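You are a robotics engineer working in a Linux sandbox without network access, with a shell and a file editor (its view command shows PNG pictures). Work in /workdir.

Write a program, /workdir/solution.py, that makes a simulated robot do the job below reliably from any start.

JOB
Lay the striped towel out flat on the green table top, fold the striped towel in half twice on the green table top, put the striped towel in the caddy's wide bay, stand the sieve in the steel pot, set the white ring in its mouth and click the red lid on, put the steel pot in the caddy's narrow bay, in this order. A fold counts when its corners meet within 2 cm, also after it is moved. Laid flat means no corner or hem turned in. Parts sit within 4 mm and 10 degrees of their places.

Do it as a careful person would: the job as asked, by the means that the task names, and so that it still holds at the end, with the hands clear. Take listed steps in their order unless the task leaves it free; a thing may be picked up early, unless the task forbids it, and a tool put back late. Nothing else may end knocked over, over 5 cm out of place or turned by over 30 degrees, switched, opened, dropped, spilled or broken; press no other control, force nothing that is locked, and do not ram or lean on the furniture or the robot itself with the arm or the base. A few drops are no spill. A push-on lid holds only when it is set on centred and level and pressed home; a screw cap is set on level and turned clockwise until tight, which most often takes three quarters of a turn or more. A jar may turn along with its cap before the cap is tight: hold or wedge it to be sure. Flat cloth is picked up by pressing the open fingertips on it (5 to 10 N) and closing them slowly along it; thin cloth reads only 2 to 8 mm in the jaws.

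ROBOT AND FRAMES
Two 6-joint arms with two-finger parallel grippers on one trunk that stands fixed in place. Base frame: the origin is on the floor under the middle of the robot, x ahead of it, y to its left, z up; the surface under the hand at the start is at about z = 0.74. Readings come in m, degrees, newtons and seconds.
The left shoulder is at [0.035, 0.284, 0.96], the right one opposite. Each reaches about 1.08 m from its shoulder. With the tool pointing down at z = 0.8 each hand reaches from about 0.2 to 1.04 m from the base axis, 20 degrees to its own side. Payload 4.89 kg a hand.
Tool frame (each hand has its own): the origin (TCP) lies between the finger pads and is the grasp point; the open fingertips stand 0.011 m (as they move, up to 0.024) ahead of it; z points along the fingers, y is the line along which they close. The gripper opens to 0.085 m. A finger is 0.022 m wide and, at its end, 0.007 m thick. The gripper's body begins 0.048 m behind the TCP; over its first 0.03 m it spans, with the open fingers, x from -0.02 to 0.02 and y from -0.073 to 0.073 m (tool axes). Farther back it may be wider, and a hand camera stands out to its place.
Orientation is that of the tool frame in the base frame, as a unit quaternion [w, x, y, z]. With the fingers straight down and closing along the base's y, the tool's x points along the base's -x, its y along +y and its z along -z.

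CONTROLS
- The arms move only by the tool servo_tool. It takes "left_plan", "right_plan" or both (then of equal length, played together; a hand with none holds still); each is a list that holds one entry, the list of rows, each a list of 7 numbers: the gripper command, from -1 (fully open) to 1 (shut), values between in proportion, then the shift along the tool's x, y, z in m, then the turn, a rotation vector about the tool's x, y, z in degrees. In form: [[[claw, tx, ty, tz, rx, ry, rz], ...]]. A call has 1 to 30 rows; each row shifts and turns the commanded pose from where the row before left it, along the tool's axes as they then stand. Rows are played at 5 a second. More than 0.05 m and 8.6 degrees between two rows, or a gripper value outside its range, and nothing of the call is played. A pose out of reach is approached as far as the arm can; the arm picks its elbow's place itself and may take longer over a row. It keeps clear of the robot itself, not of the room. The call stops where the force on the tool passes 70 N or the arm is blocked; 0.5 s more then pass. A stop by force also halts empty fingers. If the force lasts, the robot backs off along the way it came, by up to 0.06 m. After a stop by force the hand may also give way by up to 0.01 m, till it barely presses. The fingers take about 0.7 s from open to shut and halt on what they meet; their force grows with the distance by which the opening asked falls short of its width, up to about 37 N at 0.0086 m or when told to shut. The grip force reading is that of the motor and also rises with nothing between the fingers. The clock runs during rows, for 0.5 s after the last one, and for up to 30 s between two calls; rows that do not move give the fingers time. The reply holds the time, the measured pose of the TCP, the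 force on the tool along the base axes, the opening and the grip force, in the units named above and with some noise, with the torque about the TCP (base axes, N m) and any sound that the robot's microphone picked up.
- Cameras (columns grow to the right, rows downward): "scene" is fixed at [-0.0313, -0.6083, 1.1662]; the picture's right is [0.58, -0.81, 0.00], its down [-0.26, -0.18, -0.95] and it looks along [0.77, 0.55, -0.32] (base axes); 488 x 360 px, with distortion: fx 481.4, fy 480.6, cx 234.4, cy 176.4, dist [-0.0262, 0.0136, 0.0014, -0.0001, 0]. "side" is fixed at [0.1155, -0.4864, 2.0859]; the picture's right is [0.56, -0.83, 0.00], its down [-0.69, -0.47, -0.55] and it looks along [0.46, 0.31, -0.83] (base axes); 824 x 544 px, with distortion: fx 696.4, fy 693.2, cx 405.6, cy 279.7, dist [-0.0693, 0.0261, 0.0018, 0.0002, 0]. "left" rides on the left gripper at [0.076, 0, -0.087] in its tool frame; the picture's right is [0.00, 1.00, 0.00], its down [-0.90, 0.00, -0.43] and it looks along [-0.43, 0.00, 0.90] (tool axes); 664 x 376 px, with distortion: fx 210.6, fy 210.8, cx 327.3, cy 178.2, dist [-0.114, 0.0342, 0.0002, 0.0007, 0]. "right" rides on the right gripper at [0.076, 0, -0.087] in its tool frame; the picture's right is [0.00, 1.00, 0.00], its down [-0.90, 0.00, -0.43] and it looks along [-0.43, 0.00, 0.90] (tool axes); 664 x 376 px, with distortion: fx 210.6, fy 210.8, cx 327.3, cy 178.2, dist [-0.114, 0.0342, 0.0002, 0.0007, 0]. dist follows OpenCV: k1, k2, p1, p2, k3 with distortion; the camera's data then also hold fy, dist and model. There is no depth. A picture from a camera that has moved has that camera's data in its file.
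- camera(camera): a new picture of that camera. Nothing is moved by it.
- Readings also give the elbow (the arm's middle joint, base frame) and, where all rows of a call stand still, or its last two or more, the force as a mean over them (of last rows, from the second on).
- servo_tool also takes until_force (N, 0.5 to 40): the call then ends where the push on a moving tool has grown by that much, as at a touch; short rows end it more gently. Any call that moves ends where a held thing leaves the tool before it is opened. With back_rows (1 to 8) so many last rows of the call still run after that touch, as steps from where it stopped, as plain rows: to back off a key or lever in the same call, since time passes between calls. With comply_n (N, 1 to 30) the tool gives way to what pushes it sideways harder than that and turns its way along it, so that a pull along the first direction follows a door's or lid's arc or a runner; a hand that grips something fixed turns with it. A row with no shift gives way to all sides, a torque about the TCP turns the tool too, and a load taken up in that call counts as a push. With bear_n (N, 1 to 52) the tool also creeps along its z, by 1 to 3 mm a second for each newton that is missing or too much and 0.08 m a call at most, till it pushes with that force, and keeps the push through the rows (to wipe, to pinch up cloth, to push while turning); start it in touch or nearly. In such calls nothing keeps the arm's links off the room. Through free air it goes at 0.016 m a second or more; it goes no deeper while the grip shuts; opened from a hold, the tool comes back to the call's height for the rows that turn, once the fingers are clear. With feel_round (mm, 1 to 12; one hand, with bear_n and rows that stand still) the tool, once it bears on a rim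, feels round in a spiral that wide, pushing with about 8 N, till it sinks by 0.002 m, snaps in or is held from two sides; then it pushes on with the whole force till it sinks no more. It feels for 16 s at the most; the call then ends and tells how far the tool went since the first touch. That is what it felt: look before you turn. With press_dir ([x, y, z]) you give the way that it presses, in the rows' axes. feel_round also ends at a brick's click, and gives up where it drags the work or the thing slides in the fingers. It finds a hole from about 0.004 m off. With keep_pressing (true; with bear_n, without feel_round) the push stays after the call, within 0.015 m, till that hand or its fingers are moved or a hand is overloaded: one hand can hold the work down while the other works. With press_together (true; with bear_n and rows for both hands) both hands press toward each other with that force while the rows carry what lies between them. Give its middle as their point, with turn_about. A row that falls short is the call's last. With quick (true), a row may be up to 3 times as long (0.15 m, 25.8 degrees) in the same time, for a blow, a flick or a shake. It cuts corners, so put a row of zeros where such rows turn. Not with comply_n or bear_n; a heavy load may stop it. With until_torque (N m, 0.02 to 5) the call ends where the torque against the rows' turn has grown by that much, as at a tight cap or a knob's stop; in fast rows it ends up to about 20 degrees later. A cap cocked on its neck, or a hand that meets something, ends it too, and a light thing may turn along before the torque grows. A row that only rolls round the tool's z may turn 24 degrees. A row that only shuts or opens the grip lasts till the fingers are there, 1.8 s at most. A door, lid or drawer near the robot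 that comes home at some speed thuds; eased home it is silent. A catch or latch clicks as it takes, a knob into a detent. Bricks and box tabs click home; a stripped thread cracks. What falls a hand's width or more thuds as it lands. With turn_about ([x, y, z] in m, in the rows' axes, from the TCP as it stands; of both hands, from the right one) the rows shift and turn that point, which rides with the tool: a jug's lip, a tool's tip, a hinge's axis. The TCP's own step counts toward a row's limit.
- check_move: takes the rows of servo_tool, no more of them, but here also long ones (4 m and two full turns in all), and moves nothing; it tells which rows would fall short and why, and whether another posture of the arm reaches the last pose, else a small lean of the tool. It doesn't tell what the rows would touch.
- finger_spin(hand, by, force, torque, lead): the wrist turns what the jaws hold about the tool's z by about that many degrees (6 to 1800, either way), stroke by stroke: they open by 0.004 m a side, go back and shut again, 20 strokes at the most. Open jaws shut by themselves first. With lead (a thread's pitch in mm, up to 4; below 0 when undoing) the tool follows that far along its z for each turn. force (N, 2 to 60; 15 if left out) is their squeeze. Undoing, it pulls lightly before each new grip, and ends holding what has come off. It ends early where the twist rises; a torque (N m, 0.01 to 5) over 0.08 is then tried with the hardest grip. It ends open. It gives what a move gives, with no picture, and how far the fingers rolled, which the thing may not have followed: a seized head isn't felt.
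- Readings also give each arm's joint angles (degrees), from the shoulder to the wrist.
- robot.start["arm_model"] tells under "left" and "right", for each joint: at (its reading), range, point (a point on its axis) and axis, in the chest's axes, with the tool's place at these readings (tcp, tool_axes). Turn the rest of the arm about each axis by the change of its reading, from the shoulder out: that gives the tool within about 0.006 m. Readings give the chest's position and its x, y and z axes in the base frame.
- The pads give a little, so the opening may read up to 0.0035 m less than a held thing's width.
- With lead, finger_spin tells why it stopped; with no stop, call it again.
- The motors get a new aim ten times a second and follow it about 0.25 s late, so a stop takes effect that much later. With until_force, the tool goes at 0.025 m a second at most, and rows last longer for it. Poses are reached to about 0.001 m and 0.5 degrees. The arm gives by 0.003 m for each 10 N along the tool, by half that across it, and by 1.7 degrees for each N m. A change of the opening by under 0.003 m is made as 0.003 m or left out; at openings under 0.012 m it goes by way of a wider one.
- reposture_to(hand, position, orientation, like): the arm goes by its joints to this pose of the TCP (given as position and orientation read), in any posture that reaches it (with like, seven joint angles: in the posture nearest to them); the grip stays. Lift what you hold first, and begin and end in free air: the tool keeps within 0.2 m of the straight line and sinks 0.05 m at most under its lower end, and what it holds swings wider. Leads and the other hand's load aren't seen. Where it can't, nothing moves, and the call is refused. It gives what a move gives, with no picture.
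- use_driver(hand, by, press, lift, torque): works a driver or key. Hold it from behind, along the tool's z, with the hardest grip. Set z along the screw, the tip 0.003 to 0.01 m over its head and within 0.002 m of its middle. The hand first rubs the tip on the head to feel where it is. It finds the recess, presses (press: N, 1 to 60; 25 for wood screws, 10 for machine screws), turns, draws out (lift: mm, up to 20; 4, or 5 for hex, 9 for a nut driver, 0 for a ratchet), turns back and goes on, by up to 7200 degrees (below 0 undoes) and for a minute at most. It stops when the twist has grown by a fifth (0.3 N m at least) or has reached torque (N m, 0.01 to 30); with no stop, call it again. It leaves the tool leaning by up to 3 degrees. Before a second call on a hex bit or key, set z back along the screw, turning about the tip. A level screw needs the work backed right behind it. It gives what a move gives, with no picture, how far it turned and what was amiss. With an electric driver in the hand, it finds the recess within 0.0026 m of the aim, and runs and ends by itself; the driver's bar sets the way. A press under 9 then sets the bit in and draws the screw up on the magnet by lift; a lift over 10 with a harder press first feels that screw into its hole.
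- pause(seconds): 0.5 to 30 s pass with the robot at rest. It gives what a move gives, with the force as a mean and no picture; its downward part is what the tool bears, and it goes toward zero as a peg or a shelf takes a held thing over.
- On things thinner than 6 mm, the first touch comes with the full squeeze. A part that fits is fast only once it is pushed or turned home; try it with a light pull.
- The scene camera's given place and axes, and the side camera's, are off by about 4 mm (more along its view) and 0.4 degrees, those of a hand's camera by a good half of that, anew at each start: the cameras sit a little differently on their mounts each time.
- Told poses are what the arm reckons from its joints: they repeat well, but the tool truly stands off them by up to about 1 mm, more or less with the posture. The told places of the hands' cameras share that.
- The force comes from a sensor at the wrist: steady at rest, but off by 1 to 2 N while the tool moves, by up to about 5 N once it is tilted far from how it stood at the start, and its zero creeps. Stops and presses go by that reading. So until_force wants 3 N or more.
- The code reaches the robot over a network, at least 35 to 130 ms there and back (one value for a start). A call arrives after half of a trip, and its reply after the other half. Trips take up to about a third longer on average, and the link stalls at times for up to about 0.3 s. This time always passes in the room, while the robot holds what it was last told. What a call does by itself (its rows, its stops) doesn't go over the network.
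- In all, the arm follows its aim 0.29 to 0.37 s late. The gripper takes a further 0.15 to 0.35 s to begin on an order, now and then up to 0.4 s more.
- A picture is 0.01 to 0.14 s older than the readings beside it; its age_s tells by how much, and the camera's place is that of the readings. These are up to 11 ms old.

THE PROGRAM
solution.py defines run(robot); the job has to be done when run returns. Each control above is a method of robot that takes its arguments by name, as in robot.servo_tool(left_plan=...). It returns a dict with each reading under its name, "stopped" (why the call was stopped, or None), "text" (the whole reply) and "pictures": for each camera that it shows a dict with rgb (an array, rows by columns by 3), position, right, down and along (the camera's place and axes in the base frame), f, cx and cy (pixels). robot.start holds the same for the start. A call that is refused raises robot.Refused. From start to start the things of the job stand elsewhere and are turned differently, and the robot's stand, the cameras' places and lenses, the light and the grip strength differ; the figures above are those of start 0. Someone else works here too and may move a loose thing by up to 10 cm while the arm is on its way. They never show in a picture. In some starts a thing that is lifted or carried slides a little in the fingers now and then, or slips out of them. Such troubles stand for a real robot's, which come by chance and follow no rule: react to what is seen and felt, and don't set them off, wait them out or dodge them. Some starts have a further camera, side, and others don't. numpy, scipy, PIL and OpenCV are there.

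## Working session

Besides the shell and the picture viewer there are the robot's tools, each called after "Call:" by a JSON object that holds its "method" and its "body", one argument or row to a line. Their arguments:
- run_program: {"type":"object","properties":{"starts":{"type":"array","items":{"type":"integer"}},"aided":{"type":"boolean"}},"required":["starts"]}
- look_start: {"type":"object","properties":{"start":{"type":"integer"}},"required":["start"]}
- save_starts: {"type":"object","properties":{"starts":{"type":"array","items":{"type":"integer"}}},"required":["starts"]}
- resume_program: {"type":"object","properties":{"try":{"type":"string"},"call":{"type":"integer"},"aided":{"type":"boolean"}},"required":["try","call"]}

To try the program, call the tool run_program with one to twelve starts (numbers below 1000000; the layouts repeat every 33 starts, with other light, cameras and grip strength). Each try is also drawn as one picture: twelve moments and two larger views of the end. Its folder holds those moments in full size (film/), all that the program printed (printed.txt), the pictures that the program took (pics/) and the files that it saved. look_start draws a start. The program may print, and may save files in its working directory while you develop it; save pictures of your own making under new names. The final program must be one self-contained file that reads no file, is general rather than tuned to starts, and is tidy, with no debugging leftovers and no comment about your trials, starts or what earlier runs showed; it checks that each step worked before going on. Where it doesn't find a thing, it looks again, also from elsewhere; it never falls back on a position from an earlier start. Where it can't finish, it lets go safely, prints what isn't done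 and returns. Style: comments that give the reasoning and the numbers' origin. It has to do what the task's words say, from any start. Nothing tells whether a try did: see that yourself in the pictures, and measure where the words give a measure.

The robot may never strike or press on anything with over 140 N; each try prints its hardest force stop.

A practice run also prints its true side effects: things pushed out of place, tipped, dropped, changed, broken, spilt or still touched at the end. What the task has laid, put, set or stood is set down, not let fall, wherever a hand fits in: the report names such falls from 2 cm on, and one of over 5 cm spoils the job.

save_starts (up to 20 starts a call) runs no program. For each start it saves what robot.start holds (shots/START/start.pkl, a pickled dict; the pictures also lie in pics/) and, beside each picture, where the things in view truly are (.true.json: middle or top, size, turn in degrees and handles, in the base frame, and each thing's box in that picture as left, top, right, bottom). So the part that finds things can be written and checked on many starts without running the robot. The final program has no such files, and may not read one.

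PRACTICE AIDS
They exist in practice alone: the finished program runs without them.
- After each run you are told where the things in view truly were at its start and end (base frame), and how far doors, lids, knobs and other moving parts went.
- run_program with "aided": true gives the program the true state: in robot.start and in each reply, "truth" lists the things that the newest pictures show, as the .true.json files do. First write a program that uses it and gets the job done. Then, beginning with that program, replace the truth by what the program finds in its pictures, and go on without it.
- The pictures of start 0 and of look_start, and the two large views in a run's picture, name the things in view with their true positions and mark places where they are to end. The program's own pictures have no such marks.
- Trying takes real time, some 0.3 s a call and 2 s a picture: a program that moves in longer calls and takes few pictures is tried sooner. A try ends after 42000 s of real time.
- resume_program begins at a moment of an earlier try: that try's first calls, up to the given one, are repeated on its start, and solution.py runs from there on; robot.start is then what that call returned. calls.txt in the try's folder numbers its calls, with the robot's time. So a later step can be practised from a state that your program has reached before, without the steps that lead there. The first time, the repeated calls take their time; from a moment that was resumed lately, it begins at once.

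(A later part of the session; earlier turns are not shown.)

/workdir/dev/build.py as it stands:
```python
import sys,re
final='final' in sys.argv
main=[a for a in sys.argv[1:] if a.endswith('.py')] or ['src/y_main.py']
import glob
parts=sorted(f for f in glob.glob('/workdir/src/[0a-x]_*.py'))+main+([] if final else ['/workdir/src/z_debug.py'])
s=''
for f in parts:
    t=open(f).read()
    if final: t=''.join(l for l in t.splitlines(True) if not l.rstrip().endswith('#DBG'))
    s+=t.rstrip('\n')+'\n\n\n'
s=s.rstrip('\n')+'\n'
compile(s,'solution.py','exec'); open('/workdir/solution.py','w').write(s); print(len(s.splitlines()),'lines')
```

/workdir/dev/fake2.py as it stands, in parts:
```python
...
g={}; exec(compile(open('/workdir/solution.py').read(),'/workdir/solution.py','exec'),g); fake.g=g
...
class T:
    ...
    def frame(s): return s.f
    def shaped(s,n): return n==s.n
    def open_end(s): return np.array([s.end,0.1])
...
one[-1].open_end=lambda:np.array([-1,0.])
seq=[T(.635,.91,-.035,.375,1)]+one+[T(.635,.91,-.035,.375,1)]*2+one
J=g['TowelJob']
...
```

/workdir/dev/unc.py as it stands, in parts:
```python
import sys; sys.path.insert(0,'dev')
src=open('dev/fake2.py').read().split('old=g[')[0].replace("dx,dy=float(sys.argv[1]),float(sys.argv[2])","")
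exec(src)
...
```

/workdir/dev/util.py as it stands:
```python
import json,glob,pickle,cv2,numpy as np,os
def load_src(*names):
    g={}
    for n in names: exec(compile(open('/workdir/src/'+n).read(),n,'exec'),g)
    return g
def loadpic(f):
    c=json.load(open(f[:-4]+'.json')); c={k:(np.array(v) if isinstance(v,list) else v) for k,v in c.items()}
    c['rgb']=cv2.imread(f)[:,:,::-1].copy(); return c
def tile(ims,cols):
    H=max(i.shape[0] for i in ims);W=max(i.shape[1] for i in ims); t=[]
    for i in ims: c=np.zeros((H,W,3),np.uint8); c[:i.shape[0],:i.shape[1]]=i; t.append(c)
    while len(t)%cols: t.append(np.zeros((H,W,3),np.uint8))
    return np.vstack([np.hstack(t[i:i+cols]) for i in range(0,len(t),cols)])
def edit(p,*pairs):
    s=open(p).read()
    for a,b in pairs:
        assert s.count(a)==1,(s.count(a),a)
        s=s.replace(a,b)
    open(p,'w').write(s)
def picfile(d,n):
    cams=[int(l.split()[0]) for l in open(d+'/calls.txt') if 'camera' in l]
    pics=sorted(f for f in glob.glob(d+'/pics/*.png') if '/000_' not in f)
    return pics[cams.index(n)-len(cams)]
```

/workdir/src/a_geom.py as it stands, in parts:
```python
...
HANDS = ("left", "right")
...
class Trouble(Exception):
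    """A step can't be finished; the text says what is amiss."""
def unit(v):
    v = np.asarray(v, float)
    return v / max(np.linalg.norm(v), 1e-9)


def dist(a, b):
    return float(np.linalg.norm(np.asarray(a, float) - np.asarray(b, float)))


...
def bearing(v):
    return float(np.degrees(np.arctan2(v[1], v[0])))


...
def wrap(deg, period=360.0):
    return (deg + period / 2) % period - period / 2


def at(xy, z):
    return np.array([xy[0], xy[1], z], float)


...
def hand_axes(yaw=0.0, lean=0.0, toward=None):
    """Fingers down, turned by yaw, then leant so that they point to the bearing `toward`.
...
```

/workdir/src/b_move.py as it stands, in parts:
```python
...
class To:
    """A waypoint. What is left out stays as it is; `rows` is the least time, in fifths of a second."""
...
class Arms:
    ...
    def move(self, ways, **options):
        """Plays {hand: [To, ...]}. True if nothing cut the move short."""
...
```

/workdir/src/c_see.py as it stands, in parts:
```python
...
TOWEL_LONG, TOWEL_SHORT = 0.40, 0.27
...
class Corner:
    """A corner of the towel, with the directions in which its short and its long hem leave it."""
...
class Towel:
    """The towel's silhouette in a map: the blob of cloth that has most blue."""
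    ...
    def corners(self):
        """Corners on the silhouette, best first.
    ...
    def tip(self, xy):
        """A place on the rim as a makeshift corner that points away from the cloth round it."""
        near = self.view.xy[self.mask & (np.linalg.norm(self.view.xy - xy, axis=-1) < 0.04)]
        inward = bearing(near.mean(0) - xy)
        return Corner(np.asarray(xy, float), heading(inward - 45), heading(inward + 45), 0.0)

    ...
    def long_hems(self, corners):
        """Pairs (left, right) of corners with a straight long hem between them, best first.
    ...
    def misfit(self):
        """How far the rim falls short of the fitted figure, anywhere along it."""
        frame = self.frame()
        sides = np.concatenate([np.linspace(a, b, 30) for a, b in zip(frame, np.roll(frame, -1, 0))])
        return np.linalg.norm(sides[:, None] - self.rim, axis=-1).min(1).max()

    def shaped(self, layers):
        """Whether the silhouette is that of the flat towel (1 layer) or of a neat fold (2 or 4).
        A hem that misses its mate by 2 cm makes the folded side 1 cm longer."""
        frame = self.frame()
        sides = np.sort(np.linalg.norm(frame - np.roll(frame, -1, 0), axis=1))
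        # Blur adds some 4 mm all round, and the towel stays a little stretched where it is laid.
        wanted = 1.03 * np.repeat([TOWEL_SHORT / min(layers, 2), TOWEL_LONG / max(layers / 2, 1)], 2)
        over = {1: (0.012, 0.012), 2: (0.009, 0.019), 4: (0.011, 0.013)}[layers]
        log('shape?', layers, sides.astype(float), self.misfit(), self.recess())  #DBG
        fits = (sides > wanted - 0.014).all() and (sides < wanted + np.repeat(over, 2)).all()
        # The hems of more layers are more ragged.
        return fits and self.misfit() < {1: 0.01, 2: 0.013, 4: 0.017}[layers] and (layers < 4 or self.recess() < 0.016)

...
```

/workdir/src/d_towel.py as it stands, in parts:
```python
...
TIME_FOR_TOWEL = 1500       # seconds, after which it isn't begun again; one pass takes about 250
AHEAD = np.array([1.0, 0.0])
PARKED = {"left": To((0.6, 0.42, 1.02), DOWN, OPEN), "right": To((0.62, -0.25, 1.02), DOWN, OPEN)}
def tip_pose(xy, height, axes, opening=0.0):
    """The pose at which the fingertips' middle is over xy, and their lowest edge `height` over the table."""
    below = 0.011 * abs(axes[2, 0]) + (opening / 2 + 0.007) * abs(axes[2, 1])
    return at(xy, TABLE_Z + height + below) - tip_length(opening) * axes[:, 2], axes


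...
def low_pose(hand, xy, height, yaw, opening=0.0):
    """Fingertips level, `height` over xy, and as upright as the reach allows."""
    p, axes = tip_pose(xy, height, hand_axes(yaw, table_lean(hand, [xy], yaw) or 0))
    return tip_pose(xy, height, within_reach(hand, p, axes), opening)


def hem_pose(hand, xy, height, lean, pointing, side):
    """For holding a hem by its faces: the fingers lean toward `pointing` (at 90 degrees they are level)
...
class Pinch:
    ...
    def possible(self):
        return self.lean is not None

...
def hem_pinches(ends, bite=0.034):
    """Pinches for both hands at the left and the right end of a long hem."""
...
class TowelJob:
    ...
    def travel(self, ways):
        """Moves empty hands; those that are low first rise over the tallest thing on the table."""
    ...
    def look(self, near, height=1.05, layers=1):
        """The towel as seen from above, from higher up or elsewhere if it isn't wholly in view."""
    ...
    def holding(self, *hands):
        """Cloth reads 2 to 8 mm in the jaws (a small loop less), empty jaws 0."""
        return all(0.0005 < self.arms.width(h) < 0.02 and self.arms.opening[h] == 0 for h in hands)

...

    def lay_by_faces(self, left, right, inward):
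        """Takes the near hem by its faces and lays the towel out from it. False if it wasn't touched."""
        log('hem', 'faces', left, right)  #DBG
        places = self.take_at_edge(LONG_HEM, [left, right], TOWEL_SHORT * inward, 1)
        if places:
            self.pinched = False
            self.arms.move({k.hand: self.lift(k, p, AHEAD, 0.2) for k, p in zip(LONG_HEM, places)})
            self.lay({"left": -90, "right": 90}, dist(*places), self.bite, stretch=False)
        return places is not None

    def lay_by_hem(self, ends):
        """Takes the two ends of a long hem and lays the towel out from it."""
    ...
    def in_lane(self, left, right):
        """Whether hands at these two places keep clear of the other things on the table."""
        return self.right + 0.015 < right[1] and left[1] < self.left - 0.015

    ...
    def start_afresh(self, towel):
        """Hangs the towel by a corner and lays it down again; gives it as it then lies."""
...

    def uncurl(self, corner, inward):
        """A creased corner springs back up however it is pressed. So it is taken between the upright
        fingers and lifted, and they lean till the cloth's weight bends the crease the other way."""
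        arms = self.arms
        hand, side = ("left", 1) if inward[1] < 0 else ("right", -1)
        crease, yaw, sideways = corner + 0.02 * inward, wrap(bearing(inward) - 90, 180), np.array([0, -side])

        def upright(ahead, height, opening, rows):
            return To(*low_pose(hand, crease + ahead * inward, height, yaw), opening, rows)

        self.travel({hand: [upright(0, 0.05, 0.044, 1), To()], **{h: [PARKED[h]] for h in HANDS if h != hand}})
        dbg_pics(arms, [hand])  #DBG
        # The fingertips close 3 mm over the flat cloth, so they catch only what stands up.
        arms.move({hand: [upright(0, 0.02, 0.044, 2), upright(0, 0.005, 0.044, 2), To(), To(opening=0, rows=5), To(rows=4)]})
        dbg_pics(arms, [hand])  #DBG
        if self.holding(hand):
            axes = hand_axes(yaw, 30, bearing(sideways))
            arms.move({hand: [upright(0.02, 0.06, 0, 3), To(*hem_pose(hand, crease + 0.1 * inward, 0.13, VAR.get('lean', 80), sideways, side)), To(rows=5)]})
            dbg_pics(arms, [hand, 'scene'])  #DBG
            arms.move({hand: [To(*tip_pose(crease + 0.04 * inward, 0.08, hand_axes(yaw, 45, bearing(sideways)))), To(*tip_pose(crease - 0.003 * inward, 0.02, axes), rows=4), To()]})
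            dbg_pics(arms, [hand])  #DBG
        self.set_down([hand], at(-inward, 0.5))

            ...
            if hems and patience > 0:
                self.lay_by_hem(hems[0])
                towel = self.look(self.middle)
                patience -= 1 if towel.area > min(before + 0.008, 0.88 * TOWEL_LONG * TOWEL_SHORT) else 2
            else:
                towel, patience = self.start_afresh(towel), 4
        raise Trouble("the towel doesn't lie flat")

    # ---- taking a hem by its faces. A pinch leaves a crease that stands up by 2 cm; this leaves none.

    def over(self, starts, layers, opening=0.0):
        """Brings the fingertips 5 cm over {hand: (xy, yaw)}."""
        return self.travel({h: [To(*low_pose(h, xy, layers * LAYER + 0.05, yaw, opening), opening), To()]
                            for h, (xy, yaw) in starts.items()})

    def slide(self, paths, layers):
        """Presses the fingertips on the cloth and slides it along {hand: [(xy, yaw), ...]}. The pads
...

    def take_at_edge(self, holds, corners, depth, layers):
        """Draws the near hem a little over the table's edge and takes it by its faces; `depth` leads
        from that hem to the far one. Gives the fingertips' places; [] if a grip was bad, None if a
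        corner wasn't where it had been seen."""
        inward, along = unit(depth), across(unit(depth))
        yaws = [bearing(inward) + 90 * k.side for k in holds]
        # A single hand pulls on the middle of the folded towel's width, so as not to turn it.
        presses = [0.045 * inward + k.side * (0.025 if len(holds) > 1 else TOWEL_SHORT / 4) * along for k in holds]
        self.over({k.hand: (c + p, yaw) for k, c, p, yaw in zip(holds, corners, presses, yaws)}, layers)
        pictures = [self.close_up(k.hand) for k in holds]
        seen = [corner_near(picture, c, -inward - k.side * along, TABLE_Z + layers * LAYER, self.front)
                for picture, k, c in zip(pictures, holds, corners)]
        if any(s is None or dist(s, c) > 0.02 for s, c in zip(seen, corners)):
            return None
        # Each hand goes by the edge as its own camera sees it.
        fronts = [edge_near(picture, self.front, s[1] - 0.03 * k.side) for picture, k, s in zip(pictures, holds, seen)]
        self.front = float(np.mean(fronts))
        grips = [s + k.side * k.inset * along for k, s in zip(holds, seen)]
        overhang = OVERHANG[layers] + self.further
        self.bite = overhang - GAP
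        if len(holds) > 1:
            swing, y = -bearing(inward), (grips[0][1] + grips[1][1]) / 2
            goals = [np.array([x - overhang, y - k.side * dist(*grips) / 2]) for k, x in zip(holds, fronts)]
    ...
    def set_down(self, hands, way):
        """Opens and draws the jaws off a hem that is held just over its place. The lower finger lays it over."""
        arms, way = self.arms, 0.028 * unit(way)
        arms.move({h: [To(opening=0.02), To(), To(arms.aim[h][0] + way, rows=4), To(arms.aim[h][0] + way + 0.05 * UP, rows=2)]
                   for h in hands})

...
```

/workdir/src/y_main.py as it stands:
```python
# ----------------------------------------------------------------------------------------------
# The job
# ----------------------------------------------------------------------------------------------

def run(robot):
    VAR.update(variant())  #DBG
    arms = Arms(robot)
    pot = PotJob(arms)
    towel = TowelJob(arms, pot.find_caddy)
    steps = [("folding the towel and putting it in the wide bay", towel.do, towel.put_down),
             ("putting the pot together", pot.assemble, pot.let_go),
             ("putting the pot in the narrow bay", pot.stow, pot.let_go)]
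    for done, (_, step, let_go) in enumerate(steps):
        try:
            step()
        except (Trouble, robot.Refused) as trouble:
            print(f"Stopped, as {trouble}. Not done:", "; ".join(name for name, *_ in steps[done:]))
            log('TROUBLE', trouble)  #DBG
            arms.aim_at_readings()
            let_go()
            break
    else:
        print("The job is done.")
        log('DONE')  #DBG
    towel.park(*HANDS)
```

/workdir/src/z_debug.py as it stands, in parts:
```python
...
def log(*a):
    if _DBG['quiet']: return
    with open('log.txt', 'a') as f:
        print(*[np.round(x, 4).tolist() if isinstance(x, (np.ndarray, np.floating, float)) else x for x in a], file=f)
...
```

```bash
cd /workdir; python3 - <<'E'
import sys; sys.path.insert(0,'dev')
from util import edit
s=open('src/d_towel.py').read()
a=s.index('    def uncurl(self'); b=s.index('    # ---- taking a hem by its faces')
new='''    def uncurl(self, corner):
        """A creased corner springs back up however it is pressed. So it is taken between the upright
        fingers and lifted, and they lean till the cloth's weight bends the crease the other way."""
        arms, inward = self.arms, corner.inward
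        hand, side = ("left", 1) if inward[1] < 0 else ("right", -1)
        # Such a crease runs across the corner about 2 cm from its tip.
        crease, yaw, sideways = corner.xy + 0.02 * inward, wrap(bearing(inward) - 90, 180), np.array([0, -side])
        log('uncurl', corner.xy, corner.score)  #DBG

        def upright(ahead, height, opening, rows):
            return To(*low_pose(hand, crease + ahead * inward, height, yaw), opening, rows)

        def leaning(ahead, height, lean, rows):
            return To(*tip_pose(crease + ahead * inward, height, hand_axes(yaw, lean, bearing(sideways))), rows=rows)

        if not self.travel({hand: [upright(0, 0.05, 0.044, 1), To()], **{h: [PARKED[h]] for h in HANDS if h != hand}}):
            return
        # The fingertips close 3 mm over the flat cloth, so they catch only what stands up.
        arms.move({hand: [upright(0, 0.02, 0.044, 2), upright(0, 0.005, 0.044, 2), To(), To(opening=0, rows=5), To(rows=4)]})
        if self.holding(hand):
            # At this height and lean the wrist stays 10 cm over the table, clear of the parts.
            bent = To(*hem_pose(hand, crease + 0.11 * inward, 0.15, 75, sideways, side))
            arms.move({hand: [upright(0.02, 0.06, 0, 3), bent, To(rows=5), leaning(0.04, 0.08, 45, 1), leaning(-0.003, 0.02, 30, 4), To()]})
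        self.set_down([hand], at(-inward, 0.5))

    def square_on(self, towel):
        """Whether the towel has a long hem to the table's edge and is clear of the other things."""
        near_right, near_left = towel.frame()[:2]
        return near_left[1] - near_right[1] > 0.95 * TOWEL_LONG and self.in_lane(near_left, near_right)

    def laid_out(self, towel):
        return towel.shaped(1) and self.square_on(towel)

    def smooth(self, towel, curled):
        """Bends back the curled corners of a towel that is otherwise flat, and lays it over by its
        faces. That draws the pinched corners flat, and brings up one that was turned under."""
        for corner in curled:
            self.uncurl(corner)
        near_right, near_left, far_left, far_right = (self.look(self.middle) if curled else towel).frame()
        if near_left[1] - near_right[1] > 0.9 * TOWEL_LONG:
            self.lay_by_faces(near_left, near_right, unit(far_left + far_right - near_left - near_right))
        return self.look(self.middle)

    def spread(self, towel):
        """Lays the towel out from a long hem until it is flat. Where none shows, or where that has
        stopped helping, it is hung by a corner and laid out afresh."""
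        patience, smoothings = 4, 5
        while self.arms.reply["time_s"] < TIME_FOR_TOWEL:
            flat = self.laid_out(towel)
            if smoothings and towel.shaped(1, ragged=0.015) and self.square_on(towel):
                # Far corners that a pinch has just left standing mostly come flat by being laid over.
                curled = [c for c in towel.curled() if c.inward[0] > 0 or not self.pinched]
                if flat and not (curled or self.pinched):
                    return towel
                towel, smoothings = self.smooth(towel, curled), smoothings - 1
                continue
            if flat:
                return towel
            before = towel.area
            hems = [e for e in towel.long_hems(towel.corners()) if all(p.possible() for p in hem_pinches(e))]
            if hems and patience > 0:
                self.lay_by_hem(hems[0])
                towel = self.look(self.middle)
                patience -= 1 if towel.area > min(before + 0.008, 0.88 * TOWEL_LONG * TOWEL_SHORT) else 2
            else:
                towel, patience, smoothings = self.start_afresh(towel), 4, max(smoothings, 3)
        raise Trouble("the towel doesn't lie flat")

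'''
open('src/d_towel.py','w').write(s[:a]+new+s[b:])
edit('src/d_towel.py',("""        if any(s is None or dist(s, c) > 0.02 for s, c in zip(seen, corners)):
            return None
""","""        shifts = [np.ones(2) if s is None else s - c for s, c in zip(seen, corners)]
        least = min(shifts, key=np.linalg.norm)
        if dist(least, 0) > 0.02:
            return None
        # The shifts of two clean corners agree within 12 mm; one that is turned in goes by the other.
        seen = [c + (s if dist(s, least) < 0.012 else least) for c, s in zip(corners, shifts)]
"""),
("""Gives the fingertips' places; [] if a grip was bad, None if a
        corner wasn't where it had been seen.""","""Gives the fingertips' places; [] if a grip was bad, None if the
        towel wasn't where it had been seen."""))
edit('src/c_see.py',("""    def shaped(self, layers):
        \"\"\"Whether the silhouette is that of the flat towel (1 layer) or of a neat fold (2 or 4).
        A hem that misses its mate by 2 cm makes the folded side 1 cm longer.\"\"\"""","""    def curled(self):
        \"\"\"The corners of the fitted figure at which a corner's pattern doesn't show. Flat ones score
        0.5 and more as a rule, those that are turned up or under 0.38 at most.\"\"\"
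        frame, clean = self.frame(), [c.xy for c in self.corners() if c.score > 0.4]
        return [Corner(p, unit(frame[3 - i] - p), unit(frame[i ^ 1] - p), 0.0)
                for i, p in enumerate(frame) if all(dist(p, xy) > 0.025 for xy in clean)]

    def shaped(self, layers, ragged=0.0):
        \"\"\"Whether the silhouette is that of the flat towel (1 layer) or of a neat fold (2 or 4), or falls
        short of it by no more than `ragged`. A hem that misses its mate by 2 cm makes the folded side 1 cm longer.\"\"\""""),
("fits = (sides > wanted - 0.014).all()","fits = (sides > wanted - 0.014 - ragged / 2).all()"),
("self.misfit() < {1: 0.01, 2: 0.013, 4: 0.017}[layers] and","self.misfit() < {1: 0.01, 2: 0.013, 4: 0.017}[layers] + ragged and"))
E
python3 dev/build.py
python3 - <<'E'
import re,glob,numpy as np,json
out=[]
for f in glob.glob('/workdir/runs/03[37]_start*/log.txt')+glob.glob('/workdir/runs/027_start*/log.txt'):
    L=open(f).read().split('\n')
    for i,l in enumerate(L):
        if l.startswith('   corner') and L[i+1].startswith('   corner'):
            a=np.array([json.loads(re.search(r'vs guess (\[.*?\])',x).group(1)) for x in L[i:i+2]])
            b=[json.loads(re.search(r'vs true (\[.*?\])',x).group(1)) for x in L[i:i+2]]
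            out.append((np.linalg.norm(a[0]-a[1]),a.tolist(),b,f[14:26],L[i+2][:50]))
print(np.percentile([o[0] for o in out],[50,90,95]))
for o in sorted(out)[-12:]: print(o)
E
```

```text
2007 lines
[ 3.60555128  8.43735465 11.28122798]
(np.float64(8.06225774829855), [[2.0, 0.0], [1.0, 8.0]], [[-0.0, 2.0], [-6.0, 2.0]], '027_start283', '[34] t=73.4 +1.7 4 rows  | l [0.7074, 0.3227, 0.76')
(np.float64(9.0), [[-4.0, -7.0], [-4.0, 2.0]], [[-4.0, -1.0], [0.0, 1.0]], '033_start328', '[194] t=436.5 +1.8 4 rows  | l [0.6806, 0.2932, 0.')
(np.float64(9.055385138137417), [[-4.0, -4.0], [-5.0, 5.0]], [[-128.0, -45.0], [7.0, -72.0]], '037_start336', '[137] t=248.1 +1.9 4 rows  | l [0.8069, 0.339, 0.7')
(np.float64(9.219544457292887), [[2.0, -1.0], [8.0, 6.0]], [[-3.0, 1.0], [1.0, 2.0]], '027_start268', '[109] t=219.4 +1.8 4 rows  | l [0.6684, 0.319, 0.7')
(np.float64(10.295630140987), [[-2.0, -3.0], [3.0, 6.0]], [[-3.0, 1.0], [0.0, 1.0]], '027_start268', '[90] t=189.1 +1.8 4 rows  | l [0.6718, 0.3113, 0.7')
(np.float64(11.0), [[7.0, -6.0], [7.0, 5.0]], [[-2.0, 1.0], [-4.0, 2.0]], '037_start330', '[115] t=238.7 +1.6 4 rows  | l [0.6729, 0.3391, 0.')
(np.float64(11.40175425099138), [[1.0, -1.0], [10.0, 6.0]], [[-0.0, 1.0], [-2.0, 2.0]], '033_start328', '[213] t=468.5 +1.7 4 rows  | l [0.6783, 0.3377, 0.')
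(np.float64(11.704699910719626), [[-7.0, -10.0], [-3.0, 1.0]], [[-4.0, -2.0], [1.0, 0.0]], '033_start328', '[24] t=46.8 +1.8 4 rows  | l [0.807, 0.318, 0.7692')
(np.float64(13.152946437965905), [[-2.0, -4.0], [0.0, 9.0]], [[-2.0, 0.0], [-4.0, 4.0]], '033_start321', '[72] t=169.3 +1.8 4 rows  | l [0.7342, 0.3399, 0.7')
(np.float64(13.341664064126334), [[-3.0, -3.0], [0.0, 10.0]], [[-3.0, -1.0], [-2.0, 4.0]], '033_start321', '[143] t=324.9 +1.8 4 rows  | l [0.6727, 0.2981, 0.')
(np.float64(17.72004514666935), [[0.0, -3.0], [5.0, 14.0]], [[-1.0, -1.0], [-2.0, 3.0]], '027_start277', '[385] t=793.6 +1.8 4 rows  | l [0.6721, 0.3339, 0.')
(np.float64(43.86342439892262), [[0.0, -3.0], [-30.0, -35.0]], [[-0.0, 2.0], [-32.0, -33.0]], '037_start333', 'hem True [([0.604, 0.369], 1.0), ([0.654, -0.049],')
```

```bash
cd /workdir; python3 - <<'E'
import sys; sys.path.insert(0,'dev')
from util import edit
edit('src/d_towel.py',("""        shifts = [np.ones(2) if s is None else s - c for s, c in zip(seen, corners)]
        least = min(shifts, key=np.linalg.norm)
        if dist(least, 0) > 0.02:
            return None
        # The shifts of two clean corners agree within 12 mm; one that is turned in goes by the other.
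        seen = [c + (s if dist(s, least) < 0.012 else least) for c, s in zip(corners, shifts)]
""","""        for i, corner in enumerate(corners):
            # A curled corner doesn't show where its hems meet, so the other one tells where the hem is.
            if any(dist(corner, c.xy) < 0.01 for c in curled) and seen[1 - i] is not None:
                seen[i] = corner + (seen[1 - i] - corners[1 - i]) * AHEAD
        if any(s is None or dist(s, c) > 0.02 for s, c in zip(seen, corners)):
            return None
"""),
("""None if the
        towel wasn't where it had been seen.""","""None if a
        corner wasn't where it had been seen."""),
("def take_at_edge(self, holds, corners, depth, layers):","def take_at_edge(self, holds, corners, depth, layers, curled=()):"),
("def lay_by_faces(self, left, right, inward):","def lay_by_faces(self, left, right, inward, curled=()):"),
("[left, right], TOWEL_SHORT * inward, 1)","[left, right], TOWEL_SHORT * inward, 1, curled)"),
("""        near_right, near_left, far_left, far_right = (self.look(self.middle) if curled else towel).frame()
        if near_left[1] - near_right[1] > 0.9 * TOWEL_LONG:
            self.lay_by_faces(near_left, near_right, unit(far_left + far_right - near_left - near_right))
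        return self.look(self.middle)
""","""        if curled:
            towel = self.look(self.middle)
        if not self.nearly_flat(towel):
            return towel
        near_right, near_left, far_left, far_right = towel.frame()
        self.lay_by_faces(near_left, near_right, unit(far_left + far_right - near_left - near_right), towel.curled())
        return self.look(self.middle)
"""),
("""    def square_on(self, towel):
        \"\"\"Whether the towel has a long hem to the table's edge and is clear of the other things.\"\"\"
        near_right, near_left = towel.frame()[:2]
        return near_left[1] - near_right[1] > 0.95 * TOWEL_LONG and self.in_lane(near_left, near_right)

    def laid_out(self, towel):
        return towel.shaped(1) and self.square_on(towel)
""","""    def laid_out(self, towel, ragged=0.0):
        \"\"\"Whether the towel is flat, with a long hem to the table's edge and clear of the other things.\"\"\"
        near_right, near_left = towel.frame()[:2]
        return towel.shaped(1, ragged) and near_left[1] - near_right[1] > 0.95 * TOWEL_LONG and self.in_lane(near_left, near_right)

    def nearly_flat(self, towel):
        \"\"\"Whether it is laid out but for its corners; one that is turned in leaves a gap of 2 cm.\"\"\"
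        return self.laid_out(towel, ragged=0.015)
"""),
("if smoothings and towel.shaped(1, ragged=0.015) and self.square_on(towel):","if smoothings and self.nearly_flat(towel):"))
edit('dev/fake2.py',("def shaped(s,n): return n==s.n","def shaped(s,n,r=0): return n==s.n\n    def curled(s):\n        s.k=getattr(s,'k',0)+1\n        return [g['Corner'](p,g['unit'](s.f[3-i]-p),g['unit'](s.f[i^1]-p),0.) for i,p in enumerate(s.f)] if getattr(s,'bad',0) else []"),
("seq=[T(.635,.91,-.035,.375,1)]+one","bad=T(.635,.91,-.055,.355,1); bad.bad=1\nseq=[bad,T(.635,.91,-.035,.375,1),T(.635,.91,-.035,.375,1)]+one"))
E
python3 dev/build.py; for a in "0 0" "0 0.1" "0.05 0"; do echo == $a; python3 dev/fake2.py $a 2>&1 | awk '{k=$1" "$2" "$3} k!=p{print} {p=k}' | cut -c1-150; done; grep -c uncurl /tmp/fake/log.txt; tail -2 /tmp/fake/log.txt | cut -c1-100
```

```text
2011 lines
== 0 0
WRIST 30.4 right [0.7216 0.0106 0.8915] 22 22
WRIST 44.9 left [0.7269 0.286  0.8976] 54 156
WRIST 60.0 left [0.818  0.286  0.8976] 50 157
WRIST 74.9 right [0.8234 0.0106 0.8915] 12 22
The job is done.
== 0 0.1
WRIST 31.0 right [0.7269 0.114  0.8976] 44 21
WRIST 75.9 right [0.8235 0.11   0.8912] 29 25
The job is done.
== 0.05 0
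WRIST 30.6 right [0.7716 0.0106 0.8915] 20 22
WRIST 45.1 left [0.7769 0.286  0.8977] 52 157
WRIST 60.2 left [0.868  0.286  0.8977] 48 158
WRIST 75.1 right [0.8735 0.01   0.8911] 12 22
CLOSE 141.3 0.065 ('w1', 'hand') {'left': array([1.034 , 0.2366, 0.7638]), 'right': array([0.721 , 0.1482, 0.7612])}
CLOSE 145.6 0.065 ('w1', 'hand') {'left': array([1.0346, 0.2367, 0.824 ]), 'right': array([0.721 , 0.1482, 0.8211])}
CLOSE 146.7 0.065 ('w1', 'hand') {'left': array([0.8478, 0.1974, 1.129 ]), 'right': array([ 0.62, -0.25,  1.02])}
CLOSE 291.8 0.065 ('w1', 'hand') {'left': array([1.034 , 0.2366, 0.7638]), 'right': array([0.721 , 0.1482, 0.7612])}
CLOSE 296.1 0.065 ('w1', 'hand') {'left': array([1.0346, 0.2367, 0.824 ]), 'right': array([0.721 , 0.1482, 0.8211])}
CLOSE 297.2 0.065 ('w1', 'hand') {'left': array([0.8478, 0.1974, 1.129 ]), 'right': array([ 0.62, -0.25,  1.02])}
The job is done.
4
DONE
[247] t=368.0 +1.3 4 rows {'quick': True} | r [0.6201, -0.25, 1.0215] e=[0.1, 0.0, 1.5] F=[0.0, 0.0,
```

```bash
cd /workdir; echo '[{"limit":1100}]' > /tmp/var.json; echo 0 > /tmp/ctr; python3 dev/build.py
```

```text
2011 lines
```

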